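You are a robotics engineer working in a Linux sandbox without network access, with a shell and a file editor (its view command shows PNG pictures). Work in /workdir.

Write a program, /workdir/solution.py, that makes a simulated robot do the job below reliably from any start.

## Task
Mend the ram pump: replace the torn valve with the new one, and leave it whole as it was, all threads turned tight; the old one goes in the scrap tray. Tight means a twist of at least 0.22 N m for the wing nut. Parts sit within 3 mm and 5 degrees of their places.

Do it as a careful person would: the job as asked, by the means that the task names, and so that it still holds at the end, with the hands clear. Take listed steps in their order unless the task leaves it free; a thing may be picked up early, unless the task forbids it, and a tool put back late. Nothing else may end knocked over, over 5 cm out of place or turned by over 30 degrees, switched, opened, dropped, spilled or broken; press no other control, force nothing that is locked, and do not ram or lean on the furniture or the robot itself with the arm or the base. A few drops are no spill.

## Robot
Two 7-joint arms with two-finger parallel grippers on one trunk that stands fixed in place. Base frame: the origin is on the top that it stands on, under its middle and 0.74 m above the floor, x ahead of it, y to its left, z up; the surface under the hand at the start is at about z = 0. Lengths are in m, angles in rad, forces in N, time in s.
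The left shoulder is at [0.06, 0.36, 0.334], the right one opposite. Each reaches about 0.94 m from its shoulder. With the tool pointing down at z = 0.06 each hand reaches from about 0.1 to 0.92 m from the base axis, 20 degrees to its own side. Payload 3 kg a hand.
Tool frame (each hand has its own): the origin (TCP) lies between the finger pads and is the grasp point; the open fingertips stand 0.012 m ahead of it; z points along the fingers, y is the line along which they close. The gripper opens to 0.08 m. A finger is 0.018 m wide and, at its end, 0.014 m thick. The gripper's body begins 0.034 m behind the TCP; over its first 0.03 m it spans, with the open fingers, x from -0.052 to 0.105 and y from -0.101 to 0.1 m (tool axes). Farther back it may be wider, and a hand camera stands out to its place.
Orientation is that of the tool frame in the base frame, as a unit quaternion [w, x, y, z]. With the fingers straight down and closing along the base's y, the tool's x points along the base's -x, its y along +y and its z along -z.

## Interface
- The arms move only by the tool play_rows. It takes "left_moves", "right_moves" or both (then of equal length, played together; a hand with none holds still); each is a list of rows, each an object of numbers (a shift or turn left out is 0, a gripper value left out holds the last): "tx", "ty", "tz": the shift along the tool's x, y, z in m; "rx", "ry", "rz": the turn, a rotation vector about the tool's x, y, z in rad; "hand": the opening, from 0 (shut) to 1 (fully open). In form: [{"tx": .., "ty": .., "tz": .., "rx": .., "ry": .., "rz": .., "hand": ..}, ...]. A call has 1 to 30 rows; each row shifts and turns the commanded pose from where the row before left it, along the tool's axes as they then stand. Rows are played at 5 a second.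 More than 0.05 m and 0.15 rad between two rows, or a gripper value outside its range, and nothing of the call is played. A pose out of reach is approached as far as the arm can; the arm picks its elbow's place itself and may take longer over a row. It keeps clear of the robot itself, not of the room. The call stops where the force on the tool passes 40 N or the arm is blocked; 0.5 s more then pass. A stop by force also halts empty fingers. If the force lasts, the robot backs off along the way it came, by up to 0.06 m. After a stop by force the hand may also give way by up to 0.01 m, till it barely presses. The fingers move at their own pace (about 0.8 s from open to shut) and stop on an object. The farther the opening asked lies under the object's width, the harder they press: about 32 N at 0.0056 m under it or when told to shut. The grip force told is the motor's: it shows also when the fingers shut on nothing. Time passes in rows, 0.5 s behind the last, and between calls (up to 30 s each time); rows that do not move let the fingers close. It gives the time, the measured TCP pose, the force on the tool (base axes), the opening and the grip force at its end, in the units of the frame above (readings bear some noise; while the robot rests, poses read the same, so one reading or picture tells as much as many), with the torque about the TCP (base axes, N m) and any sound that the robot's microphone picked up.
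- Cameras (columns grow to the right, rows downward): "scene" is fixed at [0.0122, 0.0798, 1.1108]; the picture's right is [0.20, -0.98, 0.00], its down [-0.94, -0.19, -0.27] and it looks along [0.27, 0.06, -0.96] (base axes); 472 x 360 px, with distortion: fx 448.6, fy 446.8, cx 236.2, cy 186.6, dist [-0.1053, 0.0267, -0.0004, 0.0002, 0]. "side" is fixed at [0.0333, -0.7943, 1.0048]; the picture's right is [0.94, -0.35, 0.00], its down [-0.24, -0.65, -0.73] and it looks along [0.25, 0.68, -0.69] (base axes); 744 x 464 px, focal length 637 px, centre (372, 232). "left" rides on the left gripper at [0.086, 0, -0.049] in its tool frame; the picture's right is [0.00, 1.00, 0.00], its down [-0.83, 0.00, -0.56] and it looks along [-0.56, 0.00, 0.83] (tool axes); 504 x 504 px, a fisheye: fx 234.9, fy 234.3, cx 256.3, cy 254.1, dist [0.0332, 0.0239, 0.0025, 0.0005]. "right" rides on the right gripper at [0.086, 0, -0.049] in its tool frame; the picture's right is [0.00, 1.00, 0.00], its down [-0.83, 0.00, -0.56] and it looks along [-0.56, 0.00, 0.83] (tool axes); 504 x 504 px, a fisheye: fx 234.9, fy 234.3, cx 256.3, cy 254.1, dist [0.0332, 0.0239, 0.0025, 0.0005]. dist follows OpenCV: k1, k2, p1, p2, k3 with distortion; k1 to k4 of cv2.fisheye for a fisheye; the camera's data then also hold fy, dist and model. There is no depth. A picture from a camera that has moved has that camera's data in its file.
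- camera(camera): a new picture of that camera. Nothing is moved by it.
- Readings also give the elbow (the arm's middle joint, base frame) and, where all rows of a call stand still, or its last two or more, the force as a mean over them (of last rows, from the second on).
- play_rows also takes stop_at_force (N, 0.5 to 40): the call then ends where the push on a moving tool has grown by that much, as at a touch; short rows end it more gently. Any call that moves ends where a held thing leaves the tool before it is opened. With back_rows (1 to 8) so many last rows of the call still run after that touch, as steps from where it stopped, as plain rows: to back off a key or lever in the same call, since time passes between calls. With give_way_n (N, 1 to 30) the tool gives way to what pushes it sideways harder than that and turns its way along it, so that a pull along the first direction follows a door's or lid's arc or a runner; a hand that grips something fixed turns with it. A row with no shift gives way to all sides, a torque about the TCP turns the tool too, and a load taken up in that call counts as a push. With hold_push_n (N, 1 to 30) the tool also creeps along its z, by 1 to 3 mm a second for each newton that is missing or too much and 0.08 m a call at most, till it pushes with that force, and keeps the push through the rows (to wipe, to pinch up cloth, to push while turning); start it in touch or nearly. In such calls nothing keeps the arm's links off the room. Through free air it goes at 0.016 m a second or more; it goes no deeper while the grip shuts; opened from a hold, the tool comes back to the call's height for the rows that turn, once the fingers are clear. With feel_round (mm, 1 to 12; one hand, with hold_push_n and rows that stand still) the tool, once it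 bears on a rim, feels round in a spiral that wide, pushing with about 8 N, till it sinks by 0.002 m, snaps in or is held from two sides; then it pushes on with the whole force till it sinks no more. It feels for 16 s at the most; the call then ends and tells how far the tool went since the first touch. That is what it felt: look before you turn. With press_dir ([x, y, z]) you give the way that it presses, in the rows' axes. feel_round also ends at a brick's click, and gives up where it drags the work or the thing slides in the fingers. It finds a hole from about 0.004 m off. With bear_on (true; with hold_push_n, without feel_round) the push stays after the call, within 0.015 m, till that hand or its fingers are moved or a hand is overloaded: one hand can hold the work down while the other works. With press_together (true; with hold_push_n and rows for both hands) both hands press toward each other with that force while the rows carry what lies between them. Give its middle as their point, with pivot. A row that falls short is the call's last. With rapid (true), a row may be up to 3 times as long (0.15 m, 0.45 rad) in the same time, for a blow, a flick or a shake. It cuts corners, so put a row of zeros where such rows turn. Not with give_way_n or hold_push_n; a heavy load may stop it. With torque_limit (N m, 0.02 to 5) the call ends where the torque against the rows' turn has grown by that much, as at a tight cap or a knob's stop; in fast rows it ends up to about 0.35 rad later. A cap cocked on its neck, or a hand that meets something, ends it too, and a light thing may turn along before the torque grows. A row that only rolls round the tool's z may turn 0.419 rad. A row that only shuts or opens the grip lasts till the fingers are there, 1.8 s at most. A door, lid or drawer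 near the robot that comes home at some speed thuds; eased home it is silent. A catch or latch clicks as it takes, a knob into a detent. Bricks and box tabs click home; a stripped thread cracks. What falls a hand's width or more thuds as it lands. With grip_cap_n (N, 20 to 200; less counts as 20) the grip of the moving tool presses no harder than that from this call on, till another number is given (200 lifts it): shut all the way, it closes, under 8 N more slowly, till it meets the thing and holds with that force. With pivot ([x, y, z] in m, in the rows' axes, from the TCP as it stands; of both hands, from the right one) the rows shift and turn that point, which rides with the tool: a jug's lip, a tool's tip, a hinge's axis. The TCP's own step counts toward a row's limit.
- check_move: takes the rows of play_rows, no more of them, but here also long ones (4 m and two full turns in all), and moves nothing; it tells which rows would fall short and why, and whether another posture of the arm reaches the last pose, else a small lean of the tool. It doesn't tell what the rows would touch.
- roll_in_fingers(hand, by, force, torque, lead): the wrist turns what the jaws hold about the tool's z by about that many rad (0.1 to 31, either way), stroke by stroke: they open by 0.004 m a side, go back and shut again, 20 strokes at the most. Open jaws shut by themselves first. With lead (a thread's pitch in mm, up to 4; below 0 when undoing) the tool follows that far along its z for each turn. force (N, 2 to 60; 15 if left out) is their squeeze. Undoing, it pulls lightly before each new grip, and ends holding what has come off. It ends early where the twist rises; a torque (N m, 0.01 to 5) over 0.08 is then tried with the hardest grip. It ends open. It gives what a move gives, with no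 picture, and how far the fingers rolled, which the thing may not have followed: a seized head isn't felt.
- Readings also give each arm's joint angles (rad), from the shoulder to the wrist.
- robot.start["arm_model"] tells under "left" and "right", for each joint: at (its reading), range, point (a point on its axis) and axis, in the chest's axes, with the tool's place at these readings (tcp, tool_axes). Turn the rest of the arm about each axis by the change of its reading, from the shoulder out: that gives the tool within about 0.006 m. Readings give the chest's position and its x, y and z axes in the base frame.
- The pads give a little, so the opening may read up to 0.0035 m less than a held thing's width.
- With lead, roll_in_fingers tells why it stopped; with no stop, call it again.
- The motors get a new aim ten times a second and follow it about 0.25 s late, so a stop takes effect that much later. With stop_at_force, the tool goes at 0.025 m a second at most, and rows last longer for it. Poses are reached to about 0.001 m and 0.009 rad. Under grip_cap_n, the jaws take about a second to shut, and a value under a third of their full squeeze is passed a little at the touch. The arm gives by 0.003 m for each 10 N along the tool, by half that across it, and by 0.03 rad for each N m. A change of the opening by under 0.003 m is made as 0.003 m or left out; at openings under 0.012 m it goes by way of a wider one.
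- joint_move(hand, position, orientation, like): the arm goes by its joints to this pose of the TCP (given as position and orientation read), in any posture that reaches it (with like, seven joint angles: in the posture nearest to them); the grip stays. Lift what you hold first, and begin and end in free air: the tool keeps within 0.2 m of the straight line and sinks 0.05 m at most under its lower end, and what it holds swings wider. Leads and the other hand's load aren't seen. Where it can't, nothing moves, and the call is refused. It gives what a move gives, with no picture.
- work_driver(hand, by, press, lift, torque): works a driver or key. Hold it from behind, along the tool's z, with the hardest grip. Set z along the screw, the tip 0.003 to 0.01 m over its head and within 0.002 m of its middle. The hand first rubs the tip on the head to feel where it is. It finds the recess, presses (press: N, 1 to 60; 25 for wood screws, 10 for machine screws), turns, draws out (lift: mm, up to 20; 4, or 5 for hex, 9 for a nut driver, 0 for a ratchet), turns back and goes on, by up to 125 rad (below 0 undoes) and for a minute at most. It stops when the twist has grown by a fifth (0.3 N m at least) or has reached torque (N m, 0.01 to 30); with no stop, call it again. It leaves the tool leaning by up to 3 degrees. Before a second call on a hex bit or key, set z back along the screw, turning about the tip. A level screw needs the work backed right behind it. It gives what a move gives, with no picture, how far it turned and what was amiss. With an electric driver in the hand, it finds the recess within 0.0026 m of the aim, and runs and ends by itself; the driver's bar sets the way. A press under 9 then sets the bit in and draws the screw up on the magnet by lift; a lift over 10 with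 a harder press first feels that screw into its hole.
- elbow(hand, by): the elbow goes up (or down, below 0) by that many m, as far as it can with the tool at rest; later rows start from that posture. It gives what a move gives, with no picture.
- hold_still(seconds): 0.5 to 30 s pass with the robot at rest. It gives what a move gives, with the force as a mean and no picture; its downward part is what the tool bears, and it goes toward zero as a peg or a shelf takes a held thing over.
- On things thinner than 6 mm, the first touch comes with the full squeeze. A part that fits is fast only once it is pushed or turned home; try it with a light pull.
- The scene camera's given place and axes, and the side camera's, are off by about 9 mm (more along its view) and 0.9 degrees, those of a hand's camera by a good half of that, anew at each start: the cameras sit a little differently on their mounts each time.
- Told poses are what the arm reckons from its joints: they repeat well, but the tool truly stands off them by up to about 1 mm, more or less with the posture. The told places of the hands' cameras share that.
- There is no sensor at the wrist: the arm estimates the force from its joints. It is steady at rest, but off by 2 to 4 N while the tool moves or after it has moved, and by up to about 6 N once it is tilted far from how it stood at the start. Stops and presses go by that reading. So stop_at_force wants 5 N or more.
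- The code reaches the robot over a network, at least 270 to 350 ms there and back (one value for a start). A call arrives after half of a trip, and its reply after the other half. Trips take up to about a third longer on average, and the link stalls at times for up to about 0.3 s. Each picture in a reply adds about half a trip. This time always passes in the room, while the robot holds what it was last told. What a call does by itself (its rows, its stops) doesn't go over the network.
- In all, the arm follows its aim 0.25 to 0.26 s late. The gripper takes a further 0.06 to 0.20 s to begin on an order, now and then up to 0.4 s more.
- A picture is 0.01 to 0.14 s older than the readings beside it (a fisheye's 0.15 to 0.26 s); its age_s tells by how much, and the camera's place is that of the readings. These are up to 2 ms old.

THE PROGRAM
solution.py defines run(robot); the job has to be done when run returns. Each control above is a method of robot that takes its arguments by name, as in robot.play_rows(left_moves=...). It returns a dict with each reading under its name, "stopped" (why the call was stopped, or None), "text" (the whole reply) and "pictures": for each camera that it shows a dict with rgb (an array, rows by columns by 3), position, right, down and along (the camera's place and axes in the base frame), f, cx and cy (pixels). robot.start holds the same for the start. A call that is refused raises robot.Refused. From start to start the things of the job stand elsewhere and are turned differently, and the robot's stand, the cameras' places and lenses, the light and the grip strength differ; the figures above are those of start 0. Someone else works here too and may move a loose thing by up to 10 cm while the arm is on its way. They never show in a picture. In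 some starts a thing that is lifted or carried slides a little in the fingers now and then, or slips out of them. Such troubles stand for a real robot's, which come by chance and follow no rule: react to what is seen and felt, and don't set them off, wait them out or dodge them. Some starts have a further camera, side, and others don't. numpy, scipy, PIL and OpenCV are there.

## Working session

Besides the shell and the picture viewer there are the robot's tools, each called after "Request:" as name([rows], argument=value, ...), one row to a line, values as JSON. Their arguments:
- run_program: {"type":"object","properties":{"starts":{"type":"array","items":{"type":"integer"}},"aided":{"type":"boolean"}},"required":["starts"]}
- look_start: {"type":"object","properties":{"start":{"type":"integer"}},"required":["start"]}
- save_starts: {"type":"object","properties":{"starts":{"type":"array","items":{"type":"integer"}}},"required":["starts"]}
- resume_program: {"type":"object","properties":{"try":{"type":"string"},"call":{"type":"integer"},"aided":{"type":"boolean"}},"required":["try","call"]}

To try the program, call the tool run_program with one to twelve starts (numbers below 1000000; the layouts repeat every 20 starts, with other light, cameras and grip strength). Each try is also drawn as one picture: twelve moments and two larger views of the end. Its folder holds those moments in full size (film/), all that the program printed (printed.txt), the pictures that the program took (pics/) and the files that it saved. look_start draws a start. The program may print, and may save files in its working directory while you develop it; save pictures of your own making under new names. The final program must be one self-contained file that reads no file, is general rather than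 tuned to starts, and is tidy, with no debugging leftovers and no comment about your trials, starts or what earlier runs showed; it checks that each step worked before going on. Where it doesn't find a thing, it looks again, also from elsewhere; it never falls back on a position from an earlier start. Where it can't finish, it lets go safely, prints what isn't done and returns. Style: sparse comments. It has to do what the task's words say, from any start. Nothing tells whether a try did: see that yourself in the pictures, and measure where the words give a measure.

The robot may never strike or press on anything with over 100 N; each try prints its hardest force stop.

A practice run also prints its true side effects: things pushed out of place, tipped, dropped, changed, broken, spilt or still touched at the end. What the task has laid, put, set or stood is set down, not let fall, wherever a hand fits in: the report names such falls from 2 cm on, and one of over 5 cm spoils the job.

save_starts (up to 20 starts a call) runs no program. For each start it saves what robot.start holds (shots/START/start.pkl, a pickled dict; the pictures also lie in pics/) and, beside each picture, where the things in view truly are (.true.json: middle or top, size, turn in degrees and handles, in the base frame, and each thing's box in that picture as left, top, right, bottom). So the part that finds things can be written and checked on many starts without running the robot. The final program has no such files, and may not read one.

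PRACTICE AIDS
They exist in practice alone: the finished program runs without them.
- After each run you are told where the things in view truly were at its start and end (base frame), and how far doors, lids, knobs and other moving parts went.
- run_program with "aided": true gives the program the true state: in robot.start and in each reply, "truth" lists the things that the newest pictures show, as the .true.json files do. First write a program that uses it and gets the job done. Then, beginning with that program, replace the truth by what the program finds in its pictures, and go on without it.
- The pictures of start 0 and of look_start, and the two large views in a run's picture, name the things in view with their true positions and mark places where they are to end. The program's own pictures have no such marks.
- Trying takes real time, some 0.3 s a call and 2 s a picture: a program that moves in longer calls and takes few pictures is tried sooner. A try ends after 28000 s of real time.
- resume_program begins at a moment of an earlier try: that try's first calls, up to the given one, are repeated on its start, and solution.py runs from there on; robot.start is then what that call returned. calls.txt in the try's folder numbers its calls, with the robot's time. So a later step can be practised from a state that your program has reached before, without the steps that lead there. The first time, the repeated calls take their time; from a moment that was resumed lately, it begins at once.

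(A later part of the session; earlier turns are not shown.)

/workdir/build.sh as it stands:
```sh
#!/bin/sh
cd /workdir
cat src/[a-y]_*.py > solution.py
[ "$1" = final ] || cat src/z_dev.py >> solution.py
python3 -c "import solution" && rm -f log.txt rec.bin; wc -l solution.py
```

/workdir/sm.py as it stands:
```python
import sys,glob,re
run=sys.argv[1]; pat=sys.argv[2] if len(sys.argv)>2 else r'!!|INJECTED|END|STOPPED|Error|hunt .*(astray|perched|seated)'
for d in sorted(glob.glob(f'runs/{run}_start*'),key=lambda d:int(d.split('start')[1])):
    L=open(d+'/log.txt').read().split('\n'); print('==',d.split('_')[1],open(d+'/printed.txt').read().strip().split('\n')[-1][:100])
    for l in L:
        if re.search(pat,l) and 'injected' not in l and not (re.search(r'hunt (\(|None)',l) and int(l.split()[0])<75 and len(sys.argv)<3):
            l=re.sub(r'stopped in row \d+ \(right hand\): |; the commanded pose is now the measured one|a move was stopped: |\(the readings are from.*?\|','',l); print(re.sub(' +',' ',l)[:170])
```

View /workdir/m0.png

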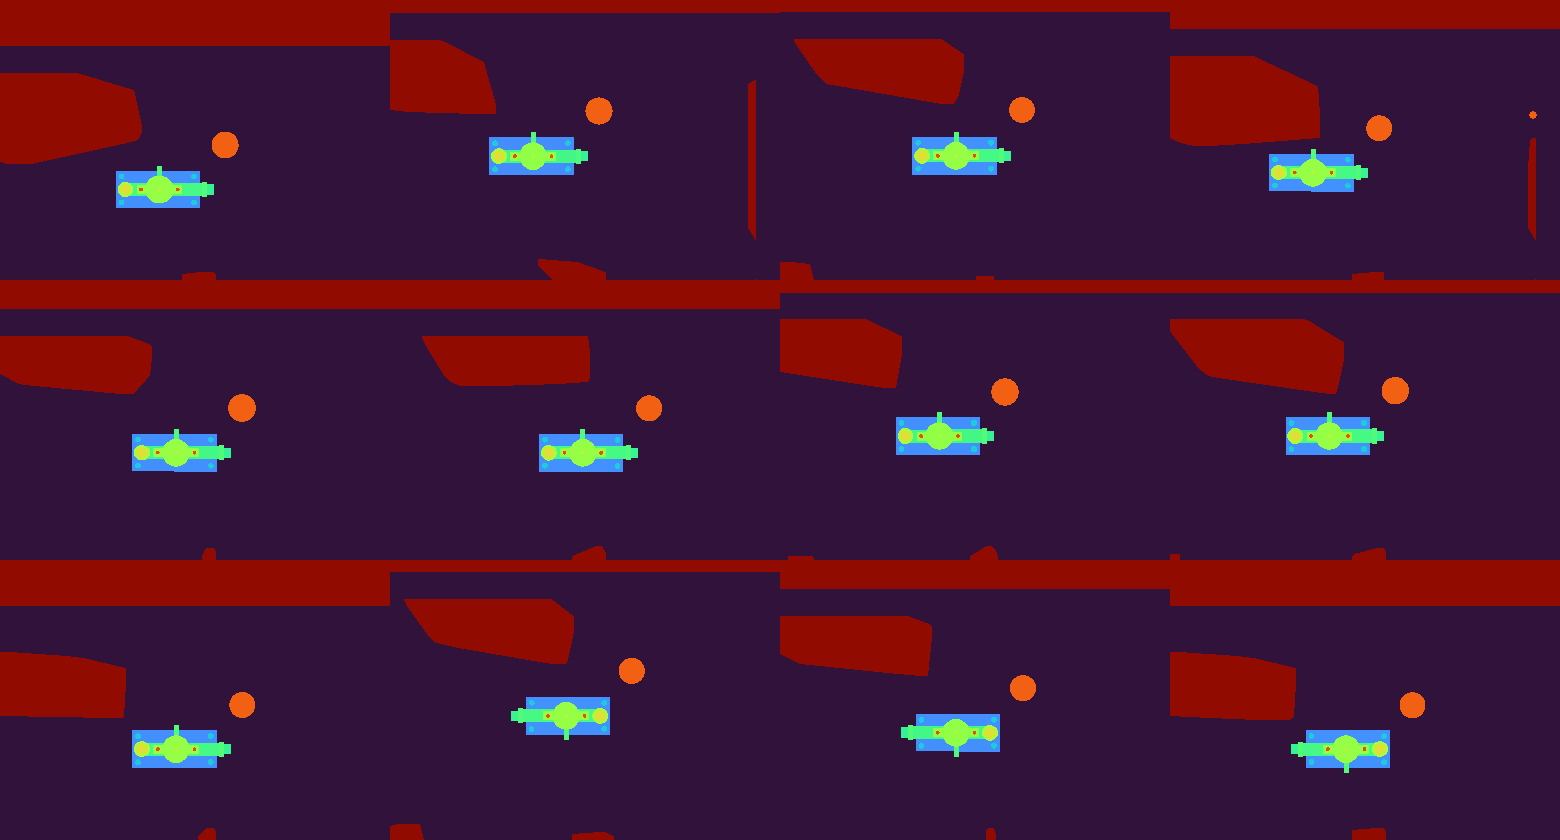

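```bash
cd /workdir && echo '{"troubles":12,"last":85}' > cfg.json; ./build.sh
```

```text
1594 solution.py
```

Request:
run_program(starts=[120,121,122,124,125,126,128,129,130,131], aided=true)

```text
start 120: the program ran to its end; ended at 1734 s after 1177 calls; force stops 0; side effects: none; picture: runs/026_start120/film.png
truly, at the start (base frame, m): new valve middle [0.263, 0.118, 0.011], turned -72.0 degrees; air dome middle [0.37, 0.12, 0.132], turned -90.0 degrees; yoke bar middle [0.37, 0.12, 0.187], turned -90.0 degrees; wing nut middle [0.37, 0.175, 0.202], turned -90.0 degrees; wing nut middle [0.37, 0.065, 0.202], turned -90.0 degrees; ram scrap top [0.316, -0.123, 0.004], turned -68.0 degrees; leaflet middle [0.551, 0.42, 0.133], turned -79.0 degrees; tin oiler middle [0.5, -0.08, 0.088], turned -86.0 degrees
truly, at the end (base frame, m): new valve middle [0.37, 0.12, 0.081], turned -141.0 degrees; air dome middle [0.37, 0.121, 0.132], turned -89.0 degrees; yoke bar middle [0.37, 0.12, 0.187], turned -90.0 degrees; wing nut middle [0.37, 0.175, 0.203], turned -84.0 degrees; wing nut middle [0.37, 0.065, 0.202], turned 171.0 degrees; torn valve middle [0.317, -0.123, 0.015], turned -79.0 degrees; ram scrap top [0.316, -0.123, 0.004], turned -68.0 degrees; tin oiler middle [0.5, -0.08, 0.088], turned -86.0 degrees; scrap tray middle [0.316, -0.123, 0.014], turned -68.0 degrees; leaflet middle [0.551, 0.42, 0.133], turned -79.0 degrees

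start 121: the program ran to its end; ended at 1555 s after 1072 calls; force stops 0; side effects: none; picture: runs/026_start121/film.png
truly, at the start (base frame, m): new valve middle [0.264, -0.103, 0.011], turned 59.0 degrees; air dome middle [0.37, 0.07, 0.132], turned -90.0 degrees; yoke bar middle [0.37, 0.07, 0.187], turned -90.0 degrees; wing nut middle [0.37, 0.125, 0.202], turned -90.0 degrees; wing nut middle [0.37, 0.015, 0.202], turned -90.0 degrees; ram scrap top [0.405, -0.276, 0.004], turned -103.0 degrees; leaflet middle [0.611, 0.37, 0.133], turned -105.0 degrees
truly, at the end (base frame, m): new valve middle [0.37, 0.069, 0.081], turned 40.0 degrees; air dome middle [0.37, 0.07, 0.132], turned -90.0 degrees; yoke bar middle [0.37, 0.071, 0.187], turned -90.0 degrees; wing nut middle [0.37, 0.125, 0.203], turned -73.0 degrees; wing nut middle [0.37, 0.015, 0.202], turned -9.0 degrees; torn valve middle [0.405, -0.278, 0.015], turned -115.0 degrees; ram scrap top [0.406, -0.275, 0.004], turned -103.0 degrees; tin oiler middle [0.5, -0.13, 0.088], turned -86.0 degrees; leaflet middle [0.611, 0.37, 0.133], turned -105.0 degrees; scrap tray middle [0.406, -0.275, 0.014], turned -103.0 degrees

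start 122: the program ran to its end; ended at 1695 s after 1175 calls; force stops 0; side effects: none; picture: runs/026_start122/film.png
truly, at the start (base frame, m): new valve middle [0.217, -0.065, 0.011], turned 17.0 degrees; air dome middle [0.37, 0.07, 0.132], turned -90.0 degrees; yoke bar middle [0.37, 0.07, 0.187], turned -90.0 degrees; wing nut middle [0.37, 0.125, 0.202], turned -90.0 degrees; wing nut middle [0.37, 0.015, 0.202], turned -90.0 degrees; ram scrap top [0.359, -0.141, 0.004], turned 174.0 degrees; leaflet middle [0.653, 0.259, 0.133], turned -100.0 degrees
truly, at the end (base frame, m): new valve middle [0.37, 0.069, 0.081], turned -34.0 degrees; air dome middle [0.37, 0.07, 0.132], turned -91.0 degrees; yoke bar middle [0.37, 0.069, 0.187], turned -90.0 degrees; wing nut middle [0.37, 0.125, 0.203], turned -77.0 degrees; wing nut middle [0.37, 0.015, 0.202], turned -10.0 degrees; torn valve middle [0.359, -0.139, 0.015], turned -98.0 degrees; ram scrap top [0.359, -0.141, 0.004], turned 174.0 degrees; tin oiler middle [0.5, -0.13, 0.088], turned -86.0 degrees; scrap tray middle [0.359, -0.141, 0.014], turned 174.0 degrees; leaflet middle [0.653, 0.259, 0.133], turned -100.0 degrees

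start 124: the program ran to its end; ended at 1821 s after 1287 calls; force stops 0; side effects: none; picture: runs/026_start124/film.png
truly, at the start (base frame, m): new valve middle [0.206, 0.055, 0.011], turned -102.0 degrees; air dome middle [0.32, 0.07, 0.132], turned -90.0 degrees; yoke bar middle [0.32, 0.07, 0.187], turned -90.0 degrees; wing nut middle [0.32, 0.125, 0.202], turned -90.0 degrees; wing nut middle [0.32, 0.015, 0.202], turned -90.0 degrees; ram scrap top [0.116, -0.146, 0.004], turned -34.0 degrees; leaflet middle [0.607, 0.356, 0.133], turned -96.0 degrees
truly, at the end (base frame, m): new valve middle [0.32, 0.069, 0.081], turned -33.0 degrees; air dome middle [0.32, 0.07, 0.132], turned 150.0 degrees; yoke bar middle [0.32, 0.071, 0.187], turned -90.0 degrees; wing nut middle [0.32, 0.125, 0.203], turned -79.0 degrees; wing nut middle [0.32, 0.015, 0.202], turned 41.0 degrees; torn valve middle [0.112, -0.15, 0.015], turned -93.0 degrees; ram scrap top [0.116, -0.146, 0.004], turned -34.0 degrees; tin oiler middle [0.45, -0.13, 0.088], turned -86.0 degrees; scrap tray middle [0.116, -0.146, 0.014], turned -34.0 degrees; leaflet middle [0.607, 0.356, 0.133], turned -96.0 degrees

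start 125: the program ran to its end; ended at 1866 s after 1302 calls; force stops 0; side effects: none; picture: runs/026_start125/film.png
truly, at the start (base frame, m): new valve middle [0.215, -0.079, 0.011], turned -25.0 degrees; air dome middle [0.32, 0.02, 0.132], turned -90.0 degrees; yoke bar middle [0.32, 0.02, 0.187], turned -90.0 degrees; wing nut middle [0.32, 0.075, 0.202], turned -90.0 degrees; wing nut middle [0.32, -0.035, 0.202], turned -90.0 degrees; ram scrap top [0.249, -0.242, 0.004], turned -114.0 degrees; leaflet middle [0.623, 0.212, 0.133], turned -88.0 degrees
truly, at the end (base frame, m): new valve middle [0.319, 0.02, 0.081], turned 12.0 degrees; air dome middle [0.32, 0.02, 0.132], turned -90.0 degrees; yoke bar middle [0.32, 0.021, 0.187], turned -90.0 degrees; wing nut middle [0.32, 0.075, 0.203], turned -86.0 degrees; wing nut middle [0.32, -0.035, 0.202], turned 163.0 degrees; torn valve middle [0.244, -0.242, 0.015], turned -139.0 degrees; ram scrap top [0.249, -0.242, 0.004], turned -114.0 degrees; tin oiler middle [0.45, -0.18, 0.088], turned -86.0 degrees; scrap tray middle [0.249, -0.242, 0.014], turned -114.0 degrees; leaflet middle [0.623, 0.212, 0.133], turned -88.0 degrees

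start 126: the program ran to its end; ended at 1616 s after 1131 calls; force stops 0; side effects: none; picture: runs/026_start126/film.png
truly, at the start (base frame, m): new valve middle [0.285, -0.195, 0.011], turned -20.0 degrees; air dome middle [0.37, 0.12, 0.132], turned -90.0 degrees; yoke bar middle [0.37, 0.12, 0.187], turned -90.0 degrees; wing nut middle [0.37, 0.175, 0.202], turned -90.0 degrees; wing nut middle [0.37, 0.065, 0.202], turned -90.0 degrees; ram scrap top [0.431, -0.223, 0.004], turned -118.0 degrees; leaflet middle [0.641, 0.446, 0.133], turned -100.0 degrees
truly, at the end (base frame, m): new valve middle [0.37, 0.119, 0.081], turned -41.0 degrees; air dome middle [0.371, 0.12, 0.132], turned -90.0 degrees; yoke bar middle [0.37, 0.121, 0.187], turned -90.0 degrees; wing nut middle [0.37, 0.175, 0.203], turned -51.0 degrees; wing nut middle [0.37, 0.065, 0.202], turned 172.0 degrees; torn valve middle [0.431, -0.225, 0.015], turned -40.0 degrees; ram scrap top [0.431, -0.223, 0.004], turned -118.0 degrees; tin oiler middle [0.5, -0.08, 0.088], turned -86.0 degrees; scrap tray middle [0.431, -0.223, 0.014], turned -118.0 degrees

start 128: the program ran to its end; ended at 1521 s after 1056 calls; force stops 0; side effects: none; picture: runs/026_start128/film.png
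truly, at the start (base frame, m): new valve middle [0.241, 0.016, 0.011], turned -52.0 degrees; air dome middle [0.37, 0.12, 0.132], turned -90.0 degrees; yoke bar middle [0.37, 0.12, 0.187], turned -90.0 degrees; wing nut middle [0.37, 0.175, 0.202], turned -90.0 degrees; wing nut middle [0.37, 0.065, 0.202], turned -90.0 degrees; ram scrap top [0.127, -0.091, 0.004], turned -11.0 degrees; leaflet middle [0.621, 0.287, 0.133], turned -99.0 degrees
truly, at the end (base frame, m): new valve middle [0.37, 0.119, 0.081], turned -46.0 degrees; air dome middle [0.37, 0.12, 0.132], turned -90.0 degrees; yoke bar middle [0.37, 0.12, 0.187], turned -90.0 degrees; wing nut middle [0.37, 0.175, 0.203], turned -58.0 degrees; wing nut middle [0.37, 0.065, 0.202], turned -18.0 degrees; torn valve middle [0.154, -0.095, 0.015], turned 50.0 degrees; ram scrap top [0.127, -0.091, 0.004], turned -11.0 degrees; tin oiler middle [0.5, -0.08, 0.088], turned -86.0 degrees; leaflet middle [0.621, 0.287, 0.133], turned -99.0 degrees; scrap tray middle [0.127, -0.091, 0.014], turned -11.0 degrees

start 129: the program ran to its end; ended at 1851 s after 1276 calls; force stops 0; side effects: none; picture: runs/026_start129/film.png
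truly, at the start (base frame, m): new valve middle [0.401, -0.044, 0.011], turned -125.0 degrees; air dome middle [0.27, 0.07, 0.132], turned -90.0 degrees; yoke bar middle [0.27, 0.07, 0.187], turned -90.0 degrees; wing nut middle [0.27, 0.125, 0.202], turned -90.0 degrees; wing nut middle [0.27, 0.015, 0.202], turned -90.0 degrees; ram scrap top [0.2, -0.259, 0.004], turned -121.0 degrees; leaflet middle [0.454, 0.436, 0.133], turned -93.0 degrees
truly, at the end (base frame, m): new valve middle [0.27, 0.07, 0.081], turned -111.0 degrees; air dome middle [0.27, 0.069, 0.132], turned -90.0 degrees; yoke bar middle [0.269, 0.07, 0.187], turned -90.0 degrees; wing nut middle [0.27, 0.125, 0.203], turned -50.0 degrees; wing nut middle [0.27, 0.015, 0.202], turned 178.0 degrees; torn valve middle [0.212, -0.242, 0.015], turned -98.0 degrees; ram scrap top [0.2, -0.259, 0.004], turned -121.0 degrees; tin oiler middle [0.4, -0.13, 0.088], turned -86.0 degrees; scrap tray middle [0.2, -0.259, 0.014], turned -121.0 degrees; leaflet middle [0.454, 0.436, 0.133], turned -93.0 degrees

start 130: the program ran to its end; ended at 734 s after 541 calls; force stops 0; side effects: none; picture: runs/026_start130/film.png
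truly, at the start (base frame, m): new valve middle [0.107, 0.118, 0.011], turned -169.0 degrees; air dome middle [0.27, 0.12, 0.132], turned -90.0 degrees; yoke bar middle [0.27, 0.12, 0.187], turned -90.0 degrees; wing nut middle [0.27, 0.175, 0.202], turned -90.0 degrees; wing nut middle [0.27, 0.065, 0.202], turned -90.0 degrees; ram scrap top [0.262, -0.15, 0.004], turned -61.0 degrees; leaflet middle [0.472, 0.393, 0.133], turned -78.0 degrees; tin oiler middle [0.4, -0.08, 0.088], turned -86.0 degrees
truly, at the end (base frame, m): new valve middle [0.107, 0.118, 0.011], turned -169.0 degrees; air dome middle [0.401, -0.253, 0.062], turned -86.0 degrees; yoke bar middle [0.451, -0.419, 0.005], turned -150.0 degrees; wing nut middle [0.57, -0.238, 0.011], turned -28.0 degrees; wing nut middle [0.556, -0.344, 0.011], turned 136.0 degrees; torn valve middle [0.25, -0.129, 0.015], turned -24.0 degrees; ram scrap top [0.262, -0.15, 0.004], turned -61.0 degrees; scrap tray middle [0.262, -0.15, 0.014], turned -61.0 degrees; tin oiler middle [0.4, -0.08, 0.088], turned -86.0 degrees

start 131: the program ran to its end; ended at 2408 s after 1621 calls; force stops 1, the hardest at 40 N; side effects: none; picture: runs/026_start131/film.png
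truly, at the start (base frame, m): new valve middle [0.474, 0.162, 0.011], turned 88.0 degrees; air dome middle [0.37, 0.17, 0.132], turned -90.0 degrees; yoke bar middle [0.37, 0.17, 0.187], turned -90.0 degrees; wing nut middle [0.37, 0.225, 0.202], turned -90.0 degrees; wing nut middle [0.37, 0.115, 0.202], turned -90.0 degrees; ram scrap top [0.118, 0.106, 0.004], turned 74.0 degrees; leaflet middle [0.597, 0.481, 0.133], turned -96.0 degrees; tin oiler middle [0.5, -0.03, 0.088], turned -86.0 degrees
truly, at the end (base frame, m): new valve middle [0.37, 0.17, 0.081], turned 137.0 degrees; air dome middle [0.369, 0.17, 0.132], turned -92.0 degrees; yoke bar middle [0.612, -0.219, 0.005], turned -147.0 degrees; wing nut middle [0.376, -0.149, 0.011], turned -153.0 degrees; wing nut middle [0.492, -0.183, 0.011], turned 84.0 degrees; torn valve middle [0.114, 0.104, 0.015], turned 37.0 degrees; ram scrap top [0.118, 0.106, 0.004], turned 74.0 degrees; tin oiler middle [0.5, -0.03, 0.088], turned -86.0 degrees; scrap tray middle [0.118, 0.106, 0.014], turned 74.0 degrees; leaflet middle [0.597, 0.481, 0.133], turned -96.0 degrees
```

```bash
cd /workdir; python3 sm.py 026 | head -90
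```

```text
== start120 
 69 107 !! UNWIND [ 41 -56 12 228 6 141 51] None
1077 1594 !! TROUBLE in tighten : the wing nuts do not come tight | q0.71 tool (369.7 174.8 206.9 y30 t179.7) w 0.0557 [ 0 81 124 187 -86 112 -210]
1161 1712 !! UNWIND [ 41 -56 12 228 6 141 51] None
1177 1733 END cpu 40
== start121 
1056 1534 !! UNWIND [ 41 -56 12 228 7 141 51] None
1072 1554 END cpu 37
== start122 
1067 1546 !! TROUBLE in tighten : the wing nuts do not come tight | q0.69 tool (370.7 123.4 207.1 y22 t179.8) w 0.0564 [-147 -30 244 210 26 82 -270]
1120 1618 !! TROUBLE in wrench : the held thing left the tool | q0.67 tool (370.2 13.9 206.9 y-40 t179.8) w 0.0206 [-103 -1 191 242 2 71 -158]
1159 1674 !! UNWIND [ 41 -56 12 228 6 141 51] None
1175 1694 END cpu 38
== start124 
 344 513 !! UNWIND [ 41 -56 12 228 6 141 51] None
 392 583 !! TROUBLE in park : the held thing left the tool | q0.68 tool (296.3 -207.1 125.6 y-122 t179.4) w 0.0175 [ -23 -53 111 302 97 59 -108]
 410 605 hunt (299.6 -200.7 -0.1 y-3 t0.0) astray TRUE-est [ 0.4 -0.3 0.1] tilt 0/0
 445 659 !! UNWIND [ 41 -56 12 228 6 141 51] None
 580 835 !! TROUBLE in confirm : the air dome is not where it should be | q0.34 tool (299.4 -201.2 137.8 y-60 t179.6) w 0.0796 [ 123 -48 -88 303 -73 56 -103]
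 628 907 hunt (243.1 -171.5 -0.1 y0 t0.0) astray TRUE-est [ 0.9 -0.5 0.1] tilt 0/0
 670 970 !! UNWIND [ 42 -56 12 228 6 141 51] None
1189 1692 !! TROUBLE in tighten : the wing nuts do not come tight | q0.71 tool (319.3 125.0 206.4 y19 t179.7) w 0.0558 [ -22 85 144 212 -96 113 -175]
1271 1801 !! UNWIND [ 42 -56 12 228 7 141 51] None
1287 1821 END cpu 55
== start125 
 463 684 !! MOVED new valve [215. -79. 11.] [171. -26. 11.]
 463 684 !! TROUBLE in confirm : the new valve is not where it should be | q0.37 tool (214.8 -78.7 65.0 y-150 t179.7) w 0.036 [ 63 8 36 294 -23 12 70]
 512 758 hunt (171.1 -25.1 0.2 y0 t0.0) astray TRUE-est [-0.1 -0.9 -0.1] tilt 0/0
 514 765 !! UNWIND [ 42 -56 12 228 6 141 51] None
 562 830 !! TROUBLE in pick_up : the held thing left the tool | q0.83 tool (389.8 -420.0 21.4 y-120 t179.9) w 0.0102 [ -14 28 0 286 14 0 -134]
1081 1574 !! TROUBLE in wrench : the held thing left the tool | q0.68 tool (319.5 -34.8 207.1 y-33 t179.7) w 0.0245 [-134 30 220 263 -38 72 -137]
1134 1644 !! TROUBLE in wrench : the held thing left the tool | q0.68 tool (319.8 -35.2 206.3 y-37 t179.8) w 0.0248 [-130 32 216 263 -40 73 -129]
1148 1662 !! TROUBLE in wrench : the held thing left the tool | q0.67 tool (320.0 -34.7 206.6 y-39 t179.7) w 0.0217 [-131 31 217 263 -38 72 -129]
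1162 1680 !! TROUBLE in wrench : the held thing left the tool | q0.68 tool (319.9 -35.1 206.4 y-41 t179.6) w 0.0254 [-133 30 219 263 -36 72 -127]
1176 1699 !! TROUBLE in wrench : the held thing left the tool | q0.68 tool (320.2 -35.2 206.6 y-42 t179.8) w 0.0201 [-135 30 221 263 -36 72 -125]
1191 1718 !! TROUBLE in wrench : the held thing left the tool | q0.67 tool (319.9 -35.2 205.9 y-44 t179.6) w 0.0251 [-136 29 222 263 -34 71 -123]
1207 1739 !! TROUBLE in wrench : the held thing left the tool | q0.68 tool (320.2 -34.8 206.0 y-44 t179.9) w 0.0251 [-137 29 224 263 -34 71 -122]
1221 1758 !! TROUBLE in wrench : the held thing left the tool | q0.67 tool (319.7 -35.0 206.0 y-45 t179.7) w 0.0248 [-136 29 222 263 -35 72 -120]
1273 1827 !! TROUBLE in wrench : the held thing left the tool | q0.68 tool (319.2 -34.6 206.0 y-47 t179.7) w 0.0198 [-134 30 221 263 -36 71 -115]
1288 1846 !! TROUBLE in wrench : the held thing left the tool | q0.67 tool (319.5 -34.7 205.5 y-48 t179.8) w 0.0245 [-136 29 222 263 -35 71 -114]
1302 1865 !! TROUBLE in wrench : the held thing left the tool | q0.67 tool (319.2 -34.5 207.2 y-49 t179.5) w 0.0201 [-139 28 225 264 -35 71 -112]
1302 1865 STOPPED by harness
1302 1865 END cpu 45
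== start126 
 556 770 !! TROUBLE in pick_up : the held thing left the tool | q0.86 tool (284.2 -194.5 22.5 y-105 t165.0) w 0.0101 [ 19 24 33 285 -84 36 4]
1115 1595 !! UNWIND [ 41 -56 13 228 7 141 51] None
1131 1616 END cpu 41
== start128 
 466 687 !! UNWIND [ 41 -56 12 228 6 142 51] None
 891 1299 !! TROUBLE in wrench : the held thing left the tool | q0.69 tool (371.3 174.6 209.7 y166 t179.8) w 0.0245 [ 67 37 39 193 -18 86 140]
1056 1520 END cpu 37
== start129 
 53 86 !! UNWIND [ 41 -56 12 228 6 141 51] None
 492 741 !! UNWIND [ 41 -56 12 228 6 141 51] None
 792 1172 !! TROUBLE in screw : a wing nut did not take the thread | q0.66 tool (269.1 124.5 218.4 y-158 t178.6) w 0.0391 [ 55 10 60 227 -11 76 86]
 810 1199 !! TROUBLE in screw : a wing nut did not take the thread | q0.67 tool (269.7 124.8 217.2 y-158 t178.8) w 0.0391 [ 63 9 53 228 -8 75 84]
 830 1227 !! TROUBLE in screw : a wing nut did not take the thread | q0.66 tool (269.9 125.0 218.6 y-158 t178.8) w 0.0391 [ 69 9 46 227 -8 76 84]
 850 1255 !! TROUBLE in screw : a wing nut did not take the thread | q0.67 tool (269.5 124.5 218.6 y-158 t179.1) w 0.0391 [ 73 9 43 227 -7 76 83]
 870 1283 !! TROUBLE in screw : a wing nut did not take the thread | q0.65 tool (270.2 125.5 218.2 y-159 t178.7) w 0.0391 [ 75 9 40 227 -7 76 84]
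 886 1307 !! TROUBLE in screw : a wing nut did not take the thread | q0.67 tool (269.5 124.7 217.9 y-158 t179.0) w 0.0391 [ 77 9 39 227 -7 77 83]
 906 1335 !! TROUBLE in screw : a wing nut did not take the thread | q0.67 tool (269.8 125.2 218.2 y-158 t178.6) w 0.0391 [ 78 9 37 227 -7 76 83]
 925 1362 !! TROUBLE in screw : a wing nut did not take the thread | q0.68 tool (270.1 125.0 218.4 y-159 t178.7) w 0.0391 [ 79 9 36 227 -6 76 83]
1260 1831 !! UNWIND [ 41 -56 12 228 6 141 51] None
1276 1851 END cpu 45
== start130 
 69 104 !! UNWIND [ 41 -56 12 228 7 141 51] None
 541 734 END cpu 25
== start131 
 175 253 !! TROUBLE in see_nut : a wing nut is not on its stud | q0.18 tool (370.6 224.6 210.1 y-162 t179.5) w 0.0566 [ 86 46 25 174 -14 95 86]
 193 273 hunt (370.2 224.6 194.6 y42 t0.6) perched TRUE-est [-0.2 0.5 3.9] tilt 0/1
 375 528 !! TROUBLE in see_nut : a wing nut is not on its stud | q0.39 tool (370.1 114.5 211.3 y-168 t179.7) w 0.0564 [ 60 20 39 214 -10 81 86]
 393 549 hunt (367.2 112.8 198.2 y-76 t6.4) perched TRUE-est [0.3 0.2 3.4] tilt 10/6
 413 578 !! TROUBLE in see_nut : a wing nut is not on its stud | q0.04 tool (370.6 114.4 210.8 y-168 t179.6) w 0.0563 [ 59 20 40 214 -10 81 85]
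 446 630 !! UNWIND [ 42 -56 12 228 6 141 51] None
 463 651 hunt (232.0 65.6 4.6 y129 t90.5) astray TRUE-est [-0.2 0.8 3.5] tilt 90/90
 509 721 hunt (463.1 -204.0 4.5 y136 t89.0) astray TRUE-est [0.6 0.5 3.3] tilt 90/89
 555 789 hunt (466.4 -199.9 4.6 y123 t90.5) astray TRUE-est [0.8 0.2 3.5] tilt 90/90
 601 859 hunt (483.1 -209.2 4.6 y-129 t91.3) astray TRUE-est [0.1 0.6 3.6] tilt 90/91
 645 925 hunt (487.3 -188.7 4.3 y-45 t91.2) astray TRUE-est [0.2 0.1 4. ] tilt 90/91
 689 992 hunt (490.8 -186.1 4.7 y-74 t91.2) astray TRUE-est [ 0.4 -0.1 3.5] tilt 90/91
 732 1058 hunt (492.0 -207.9 4.3 y-151 t89.6) astray TRUE-est [0.1 0.7 3.6] tilt 90/90
 776 1124 hunt (481.0 -205.9 4.2 y-175 t89.8) astray TRUE-est [-0.1 0.4 3.7] tilt 90/90
 792 1151 !! TROUBLE in check_hold : the wing nut is not in the hand | q0.61 tool (483.3 -197.5 39.3 y-60 t179.6) w 0.0102 [ 63 36 -21 252 30 26 -197]
 810 1173 hunt (491.7 -183.5 -3.4 y84 t0.0) astray TRUE-est [0.3 0.5 3.9] tilt 0/0
 855 1251 !! TROUBLE in park : the held thing left the tool | q0.63 tool (240.9 -43.4 124.9 y-75 t179.5) w 0.0174 [109 -11 -4 285 0 39 -77]
 873 1274 hunt (238.3 -43.0 -3.4 y2 t0.0) astray TRUE-est [-0.3 1. 3.4] tilt 0/0
 944 1372 !! TROUBLE in pick_up : the held thing left the tool | q0.87 tool (473.5 162.0 20.3 y-180 t150.0) w 0.0102 [ 95 103 -21 125 57 131 52]
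 978 1417 !! TROUBLE in pick_up : the held thing left the tool | q0.81 tool (406.6 -252.3 21.0 y-120 t179.9) w 0.0102 [ 52 29 -11 277 46 7 -109]
1126 1630 hunt (669.5 -228.3 -3.4 y30 t0.0) astray TRUE-est [0.5 1.3 3.4] tilt 0/0
1128 1640 !! UNWIND [ 42 -56 12 228 6 141 51] None
```

```bash
cd /workdir; python3 sm.py 026 | tail -n +91 | head -30; for s in 120 122; do echo == $s; awk '/> tighten/{p=1} p' runs/026_start$s/log.txt | grep -v "^ *[0-9]* *[0-9]* *J" | cut -c1-150 | head -64; done
```

```text
1171 1706 hunt (602.6 -219.7 -3.4 y30 t0.0) astray TRUE-est [0.4 0.7 3.4] tilt 0/0
1213 1770 hunt (672.3 -227.5 -3.4 y30 t0.0) astray TRUE-est [0.7 0.5 3.4] tilt 0/0
1255 1838 hunt (604.0 -220.3 -3.4 y30 t0.0) astray TRUE-est [-0. 0.3 3.4] tilt 0/0
1298 1906 hunt (673.2 -228.5 -3.4 y32 t0.0) astray TRUE-est [0.8 0.5 3.4] tilt 0/0
1342 1976 hunt (607.3 -220.7 -3.4 y32 t0.0) astray TRUE-est [0.7 0.7 3.4] tilt 0/0
1386 2046 hunt (676.5 -229.2 -3.4 y32 t0.0) astray TRUE-est [0.5 0.2 3.4] tilt 0/0
1429 2116 hunt (609.6 -219.7 -3.4 y32 t0.0) astray TRUE-est [0.4 0.7 3.4] tilt 0/0
1472 2182 hunt (676.9 -230.5 -3.4 y34 t0.0) astray TRUE-est [0.1 0.5 3.4] tilt 0/0
1516 2250 hunt (609.1 -218.5 -3.4 y33 t0.0) astray TRUE-est [-0.1 0.5 3.4] tilt 0/0
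1559 2315 hunt (677.9 -230.1 -3.4 y33 t0.0) astray TRUE-est [0.1 1.1 3.4] tilt 0/0
1602 2381 hunt (611.7 -219.1 -3.4 y33 t0.0) astray TRUE-est [0.3 0.1 3.4] tilt 0/0
1621 2408 END cpu 187
== 120
 846 1275  > tighten 
 852 1281   see_nut h0.72 y98.8 q0.70 TRUE-est [0.2 0.4 0. ] tilt 0/0
 858 1293   . {'torque_limit': 0.55} z207.4 F [-2.0, 0.3, -1.6] Mz 0.2 w 0.0253 
 860 1296   wrench False y9.1 Mz -0.01
 864 1300   see_nut h0.47 y8.5 q0.69 TRUE-est [0.2 0.4 0.3] tilt 0/0
 870 1308   see_nut h0.53 y105.4 q0.67 TRUE-est [0.1 0.4 0.2] tilt 0/0
 876 1320   . {'torque_limit': 0.55} z207.1 F [-2.2, 0.6, 0.5] Mz 0.1 w 0.0253 
 878 1323   wrench False y15.0 Mz 0.13
 882 1327   see_nut h0.50 y15.9 q0.70 TRUE-est [0.1 0.4 0.2] tilt 0/0
 888 1334   see_nut h0.28 y9.5 q0.68 TRUE-est [0.2 0.4 0.5] tilt 0/0
 895 1350   . {'torque_limit': 0.55} z206.4 F [-2.3, 1.9, -2.8] Mz 0.31 w 0.0238 
 896 1351   . {'torque_limit': 0.55} z206.4 F [-1.3, 0.0, -1.8] Mz 0.34 w 0.0238 
 898 1354   wrench False y-170.6 Mz 0.06
 902 1359   see_nut h0.01 y-171.9 q0.73 TRUE-est [ 0.2  0.4 -0.3] tilt 0/0
 908 1365   see_nut h0.55 y15.8 q0.69 TRUE-est [0.1 0.4 0.2] tilt 0/0
 914 1377   . {'torque_limit': 0.55} z207.6 F [-0.5, 0.7, 0.7] Mz 0.42 w 0.0224 stopped in row 11 (right hand): the torque grew by the amount asked
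 916 1380   wrench False y-31.3 Mz 0.08
 921 1386   see_nut h0.78 y-35.2 q0.73 TRUE-est [ 0.1  0.4 -0. ] tilt 0/0
 927 1394   see_nut h-0.03 y-171.2 q0.68 TRUE-est [ 0.2  0.4 -0.2] tilt 0/0
 933 1404   . {'torque_limit': 0.55} z206.8 F [-1.9, 0.0, -0.9] Mz 0.27 w 0.0231 stopped in row 5 (right hand): the torque grew by the amount asked
 935 1408   wrench True y-174.1 Mz -0.18
 939 1411   see_nut h-0.01 y-177.8 q0.71 TRUE-est [ 0.2  0.4 -0.2] tilt 0/0
 945 1418   see_nut h0.18 y-34.4 q0.64 TRUE-est [0.1 0.4 0.6] tilt 0/0
 951 1427   . {'torque_limit': 0.55} z206.9 F [-2.6, -0.8, -1.0] Mz 0.3 w 0.0242 stopped in row 5 (right hand): the torque grew by the amount asked
 953 1430   wrench False y-44.1 Mz 0.16
 959 1437   see_nut h0.47 y-44.3 q0.69 TRUE-est [0.1 0.4 0.3] tilt 0/0
 965 1445   see_nut h-0.23 y-177.1 q0.69 TRUE-est [ 0.2  0.4 -0. ] tilt 0/0
 971 1455   . {'torque_limit': 0.55} z207.0 F [-3.5, 0.0, 0.8] Mz 0.44 w 0.0246 stopped in row 5 (right hand): the torque grew by the amount asked
 973 1458   wrench False y-179.9 Mz 0.08
 979 1464   see_nut h-0.14 y179.9 q0.69 TRUE-est [ 0.2  0.4 -0.1] tilt 0/0
 985 1471   see_nut h-0.05 y-44.7 q0.66 TRUE-est [0.1 0.4 0.8] tilt 0/0
 992 1481   . {'torque_limit': 0.55} z206.3 F [0.1, 1.6, -1.6] Mz 0.25 w 0.0231 stopped in row 5 (right hand): the torque grew by the amount asked
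 994 1484   wrench False y-49.0 Mz 0.11
 999 1490   see_nut h0.71 y-50.2 q0.71 TRUE-est [0.1 0.4 0. ] tilt 0/0
1005 1499   see_nut h-0.19 y179.9 q0.67 TRUE-est [ 0.2  0.4 -0.1] tilt 0/0
1013 1511   . {'torque_limit': 0.55} z206.1 F [-6.7, -2.8, 3.6] Mz 0.97 w 0.0229 stopped in row 5 (right hand): the torque grew by the amount asked
1015 1514   wrench True y178.8 Mz 0.01
1020 1519   see_nut h0.26 y176.7 q0.72 TRUE-est [ 0.2  0.4 -0.5] tilt 0/0
1026 1525   see_nut h0.08 y-51.7 q0.68 TRUE-est [0.1 0.4 0.7] tilt 0/0
1032 1535   . {'torque_limit': 0.55} z207.0 F [-2.3, 0.1, 2.4] Mz 0.12 w 0.0235 stopped in row 5 (right hand): the torque grew by the amount asked
1034 1538   wrench False y-55.0 Mz -0.07
1038 1542   see_nut h0.70 y-56.8 q0.72 TRUE-est [0.1 0.4 0. ] tilt 0/0
1044 1551   see_nut h0.08 y177.9 q0.66 TRUE-est [ 0.2  0.4 -0.3] tilt 0/0
1051 1561   . {'torque_limit': 0.55} z206.7 F [-2.2, -1.7, 3.3] Mz 0.32 w 0.0242 stopped in row 5 (right hand): the torque grew by the amount asked
1053 1564   wrench False y176.3 Mz -0.05
1057 1568   see_nut h0.01 y175.7 q0.71 TRUE-est [ 0.2  0.4 -0.3] tilt 0/0
1063 1575   see_nut h0.30 y-55.9 q0.66 TRUE-est [0.1 0.4 0.4] tilt 0/0
1069 1584   . {'torque_limit': 0.55} z207.2 F [-2.1, 0.7, 1.7] Mz 0.4 w 0.0194 stopped in row 5 (right hand): the torque grew by the amount asked
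1071 1587   wrench True y-59.4 Mz 0.0
1077 1594   see_nut h0.34 y-66.9 q0.71 TRUE-est [0.1 0.4 0.4] tilt 0/0
1077 1594   !! TROUBLE in tighten : the wing nuts do not come tight | q0.71 tool (369.7 174.8 206.9 y30 t179.7) w 0.0557 [   0   81  124  187  -86  11
1077 1594  > recover 
1079 1597  > tighten 
1084 1604   see_nut h-0.14 y176.4 q0.67 TRUE-est [ 0.2  0.4 -0.1] tilt 0/0
1091 1614   . {'torque_limit': 0.55} z206.9 F [-2.6, -0.3, 2.6] Mz 0.42 w 0.0246 stopped in row 5 (right hand): the torque grew by the amount asked
1093 1617   wrench False y172.8 Mz 0.1
1098 1622   see_nut h0.10 y172.0 q0.67 TRUE-est [ 0.2  0.4 -0.4] tilt 0/0
1104 1628   see_nut h0.55 y-68.5 q0.65 TRUE-est [0.1 0.4 0.2] tilt 0/0
1111 1639   . {'torque_limit': 0.55} z208.0 F [-1.4, -0.1, -0.3] Mz 0.48 w 0.0198 stopped in row 4 (right hand): the torque grew by the amount asked
1113 1642   wrench False y-69.4 Mz -0.02
1119 1650   see_nut h0.52 y-75.8 q0.71 TRUE-est [0.1 0.4 0.2] tilt 0/0
1125 1658   see_nut h0.25 y173.5 q0.66 TRUE-est [ 0.2  0.4 -0.5] tilt 0/0
1131 1668   . {'torque_limit': 0.55} z207.4 F [-1.8, 0.8, 1.9] Mz 0.89 w 0.0251 stopped in row 5 (right hand): the torque grew by the amount asked
1133 1671   wrench True y171.0 Mz 0.1
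== 122
 843 1233  > tighten 
 849 1243   see_nut h0.26 y-81.8 q0.65 TRUE-est [-0.7  1.2 -0.1] tilt 0/0
 855 1256   . {'torque_limit': 0.55} z207.0 F [-0.9, -0.2, 2.1] Mz 0.14 w 0.025 
 857 1258   wrench False y-175.1 Mz 0.03
 861 1262   see_nut h0.42 y-177.8 q0.70 TRUE-est [-0.7  1.2 -0.3] tilt 0/0
 867 1270   see_nut h0.44 y105.2 q0.66 TRUE-est [-0.8  1.2 -0.3] tilt 0/0
 873 1282   . {'torque_limit': 0.55} z207.9 F [0.5, 0.2, 1.3] Mz 0.14 w 0.025 
 875 1284   wrench False y12.0 Mz 0.14
 879 1289   see_nut h0.10 y9.6 q0.68 TRUE-est [-0.8  1.2  0. ] tilt 0/0
 885 1294   see_nut h0.41 y-177.2 q0.68 TRUE-est [-0.7  1.2 -0.3] tilt 0/0
 891 1310   . {'torque_limit': 0.55} z207.7 F [-0.6, -0.3, 1.5] Mz 0.45 w 0.024 
 892 1311   . {'torque_limit': 0.55} z207.7 F [0.0, -1.0, 1.4] Mz 0.64 w 0.0238 
 894 1314   wrench False y6.0 Mz 0.21
 899 1319   see_nut h-0.24 y4.0 q0.68 TRUE-est [-0.7  1.2 -0.6] tilt 0/0
 905 1325   see_nut h0.56 y10.4 q0.67 TRUE-est [-0.8  1.2 -0.4] tilt 0/0
 912 1339   . {'torque_limit': 0.55} z207.4 F [1.0, -0.3, 1.1] Mz 0.22 w 0.0221 stopped in row 13 (right hand): the torque grew by the amount asked
 914 1342   wrench False y-43.4 Mz 0.16
 918 1346   see_nut h0.07 y-49.5 q0.69 TRUE-est [-0.8  1.2  0.1] tilt 0/0
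 924 1354   see_nut h-0.08 y4.7 q0.68 TRUE-est [-0.7  1.2 -0.8] tilt 0/0
 930 1364   . {'torque_limit': 0.55} z207.1 F [1.1, 0.7, 0.8] Mz 0.38 w 0.0245 stopped in row 5 (right hand): the torque grew by the amount asked
 932 1367   wrench False y1.9 Mz 0.13
 936 1371   see_nut h-0.18 y0.7 q0.70 TRUE-est [-0.7  1.2 -0.7] tilt 0/0
 942 1378   see_nut h-0.36 y-48.6 q0.66 TRUE-est [-0.8  1.2  0.5] tilt 0/0
 949 1388   . {'torque_limit': 0.55} z207.0 F [-0.2, -1.1, 0.7] Mz 0.44 w 0.0242 stopped in row 5 (right hand): the torque grew by the amount asked
 951 1391   wrench False y-53.3 Mz 0.08
 955 1396   see_nut h0.18 y-54.4 q0.69 TRUE-est [-0.8  1.2 -0. ] tilt 0/0
 961 1404   see_nut h-0.63 y0.6 q0.69 TRUE-est [-0.7  1.2 -0.2] tilt 0/0
 967 1414   . {'torque_limit': 0.55} z206.3 F [0.7, 0.6, 0.2] Mz 1.12 w 0.0242 stopped in row 5 (right hand): the torque grew by the amount asked
 969 1417   wrench True y-2.1 Mz 0.22
 973 1421   see_nut h-0.29 y-2.7 q0.68 TRUE-est [-0.7  1.2 -0.6] tilt 0/0
 979 1428   see_nut h-0.40 y-53.3 q0.63 TRUE-est [-0.8  1.2  0.5] tilt 0/0
 985 1437   . {'torque_limit': 0.55} z206.7 F [-0.1, 0.1, 0.4] Mz 0.36 w 0.0228 stopped in row 5 (right hand): the torque grew by the amount asked
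 987 1440   wrench False y-57.3 Mz 0.18
 991 1444   see_nut h0.01 y-59.8 q0.68 TRUE-est [-0.8  1.2  0.1] tilt 0/0
 997 1453   see_nut h-1.00 y-1.5 q0.69 TRUE-est [-0.7  1.2  0.1] tilt 0/0
1004 1464   . {'torque_limit': 0.55} z205.7 F [2.5, 2.4, -0.6] Mz 0.92 w 0.025 stopped in row 5 (right hand): the torque grew by the amount asked
1006 1466   wrench True y-5.8 Mz 0.21
1011 1472   see_nut h-0.77 y-4.8 q0.69 TRUE-est [-0.7  1.2 -0.1] tilt 0/0
1017 1478   see_nut h-0.27 y-60.8 q0.64 TRUE-est [-0.8  1.2  0.4] tilt 0/0
1023 1488   . {'torque_limit': 0.55} z207.2 F [-0.7, -0.1, 1.1] Mz 0.34 w 0.0242 stopped in row 5 (right hand): the torque grew by the amount asked
1025 1490   wrench False y-63.5 Mz 0.1
1029 1495   see_nut h-0.05 y-65.3 q0.69 TRUE-est [-0.8  1.2  0.2] tilt 0/0
1035 1503   see_nut h-0.50 y-4.8 q0.68 TRUE-est [-0.7  1.2 -0.4] tilt 0/0
1043 1515   . {'torque_limit': 0.55} z207.2 F [0.7, -0.3, 0.1] Mz 0.76 w 0.025 stopped in row 5 (right hand): the torque grew by the amount asked
1045 1518   wrench True y-7.7 Mz 0.19
1049 1522   see_nut h-0.42 y-7.1 q0.68 TRUE-est [-0.7  1.2 -0.4] tilt 0/0
1055 1529   see_nut h-0.69 y-63.1 q0.65 TRUE-est [-0.8  1.2  0.8] tilt 0/0
1061 1538   . {'torque_limit': 0.55} z207.2 F [0.1, -0.6, 0.5] Mz 0.5 w 0.0245 stopped in row 5 (right hand): the torque grew by the amount asked
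1063 1542   wrench False y-68.1 Mz 0.26
1067 1546   see_nut h-0.22 y-69.3 q0.69 TRUE-est [-0.8  1.2  0.4] tilt 0/0
1067 1546   !! TROUBLE in tighten : the wing nuts do not come tight | q0.69 tool (370.7 123.4 207.1 y22 t179.8) w 0.0564 [-147  -30  244  210   26   8
1067 1546  > recover 
1069 1549  > tighten 
1074 1555   see_nut h-0.90 y-6.1 q0.68 TRUE-est [-0.7  1.2  0. ] tilt 0/0
1080 1565   . {'torque_limit': 0.55} z206.8 F [0.4, -0.1, 3.7] Mz 0.66 w 0.0257 stopped in row 5 (right hand): the torque grew by the amount asked
1082 1568   wrench True y-8.8 Mz 0.22
1086 1572   see_nut h-0.67 y-7.5 q0.66 TRUE-est [-0.7  1.2 -0.2] tilt 0/0
1092 1579   see_nut h-0.62 y-68.8 q0.66 TRUE-est [-0.8  1.2  0.8] tilt 0/0
1100 1591   . {'torque_limit': 0.55} z207.0 F [-0.3, -0.8, 2.0] Mz 0.27 w 0.0233 stopped in row 5 (right hand): the torque grew by the amount asked
1102 1593   wrench False y-72.0 Mz 0.13
1107 1599   see_nut h-0.05 y-74.7 q0.70 TRUE-est [-0.8  1.2  0.2] tilt 0/0
1113 1607   see_nut h-0.63 y-6.6 q0.67 TRUE-est [-0.7  1.2 -0.2] tilt 0/0
1119 1617   . {'torque_limit': 0.55} z207.0 F [0.4, -0.2, 2.4] Mz 0.78 w 0.0259 stopped in row 5 (right hand): the torque grew by the amount asked
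1120 1618   . {} z207.1 F [0.0, -0.7, 1.9] Mz 0.14 w 0.0206 stopped in row 1 (right hand): the held thing left the tool
```

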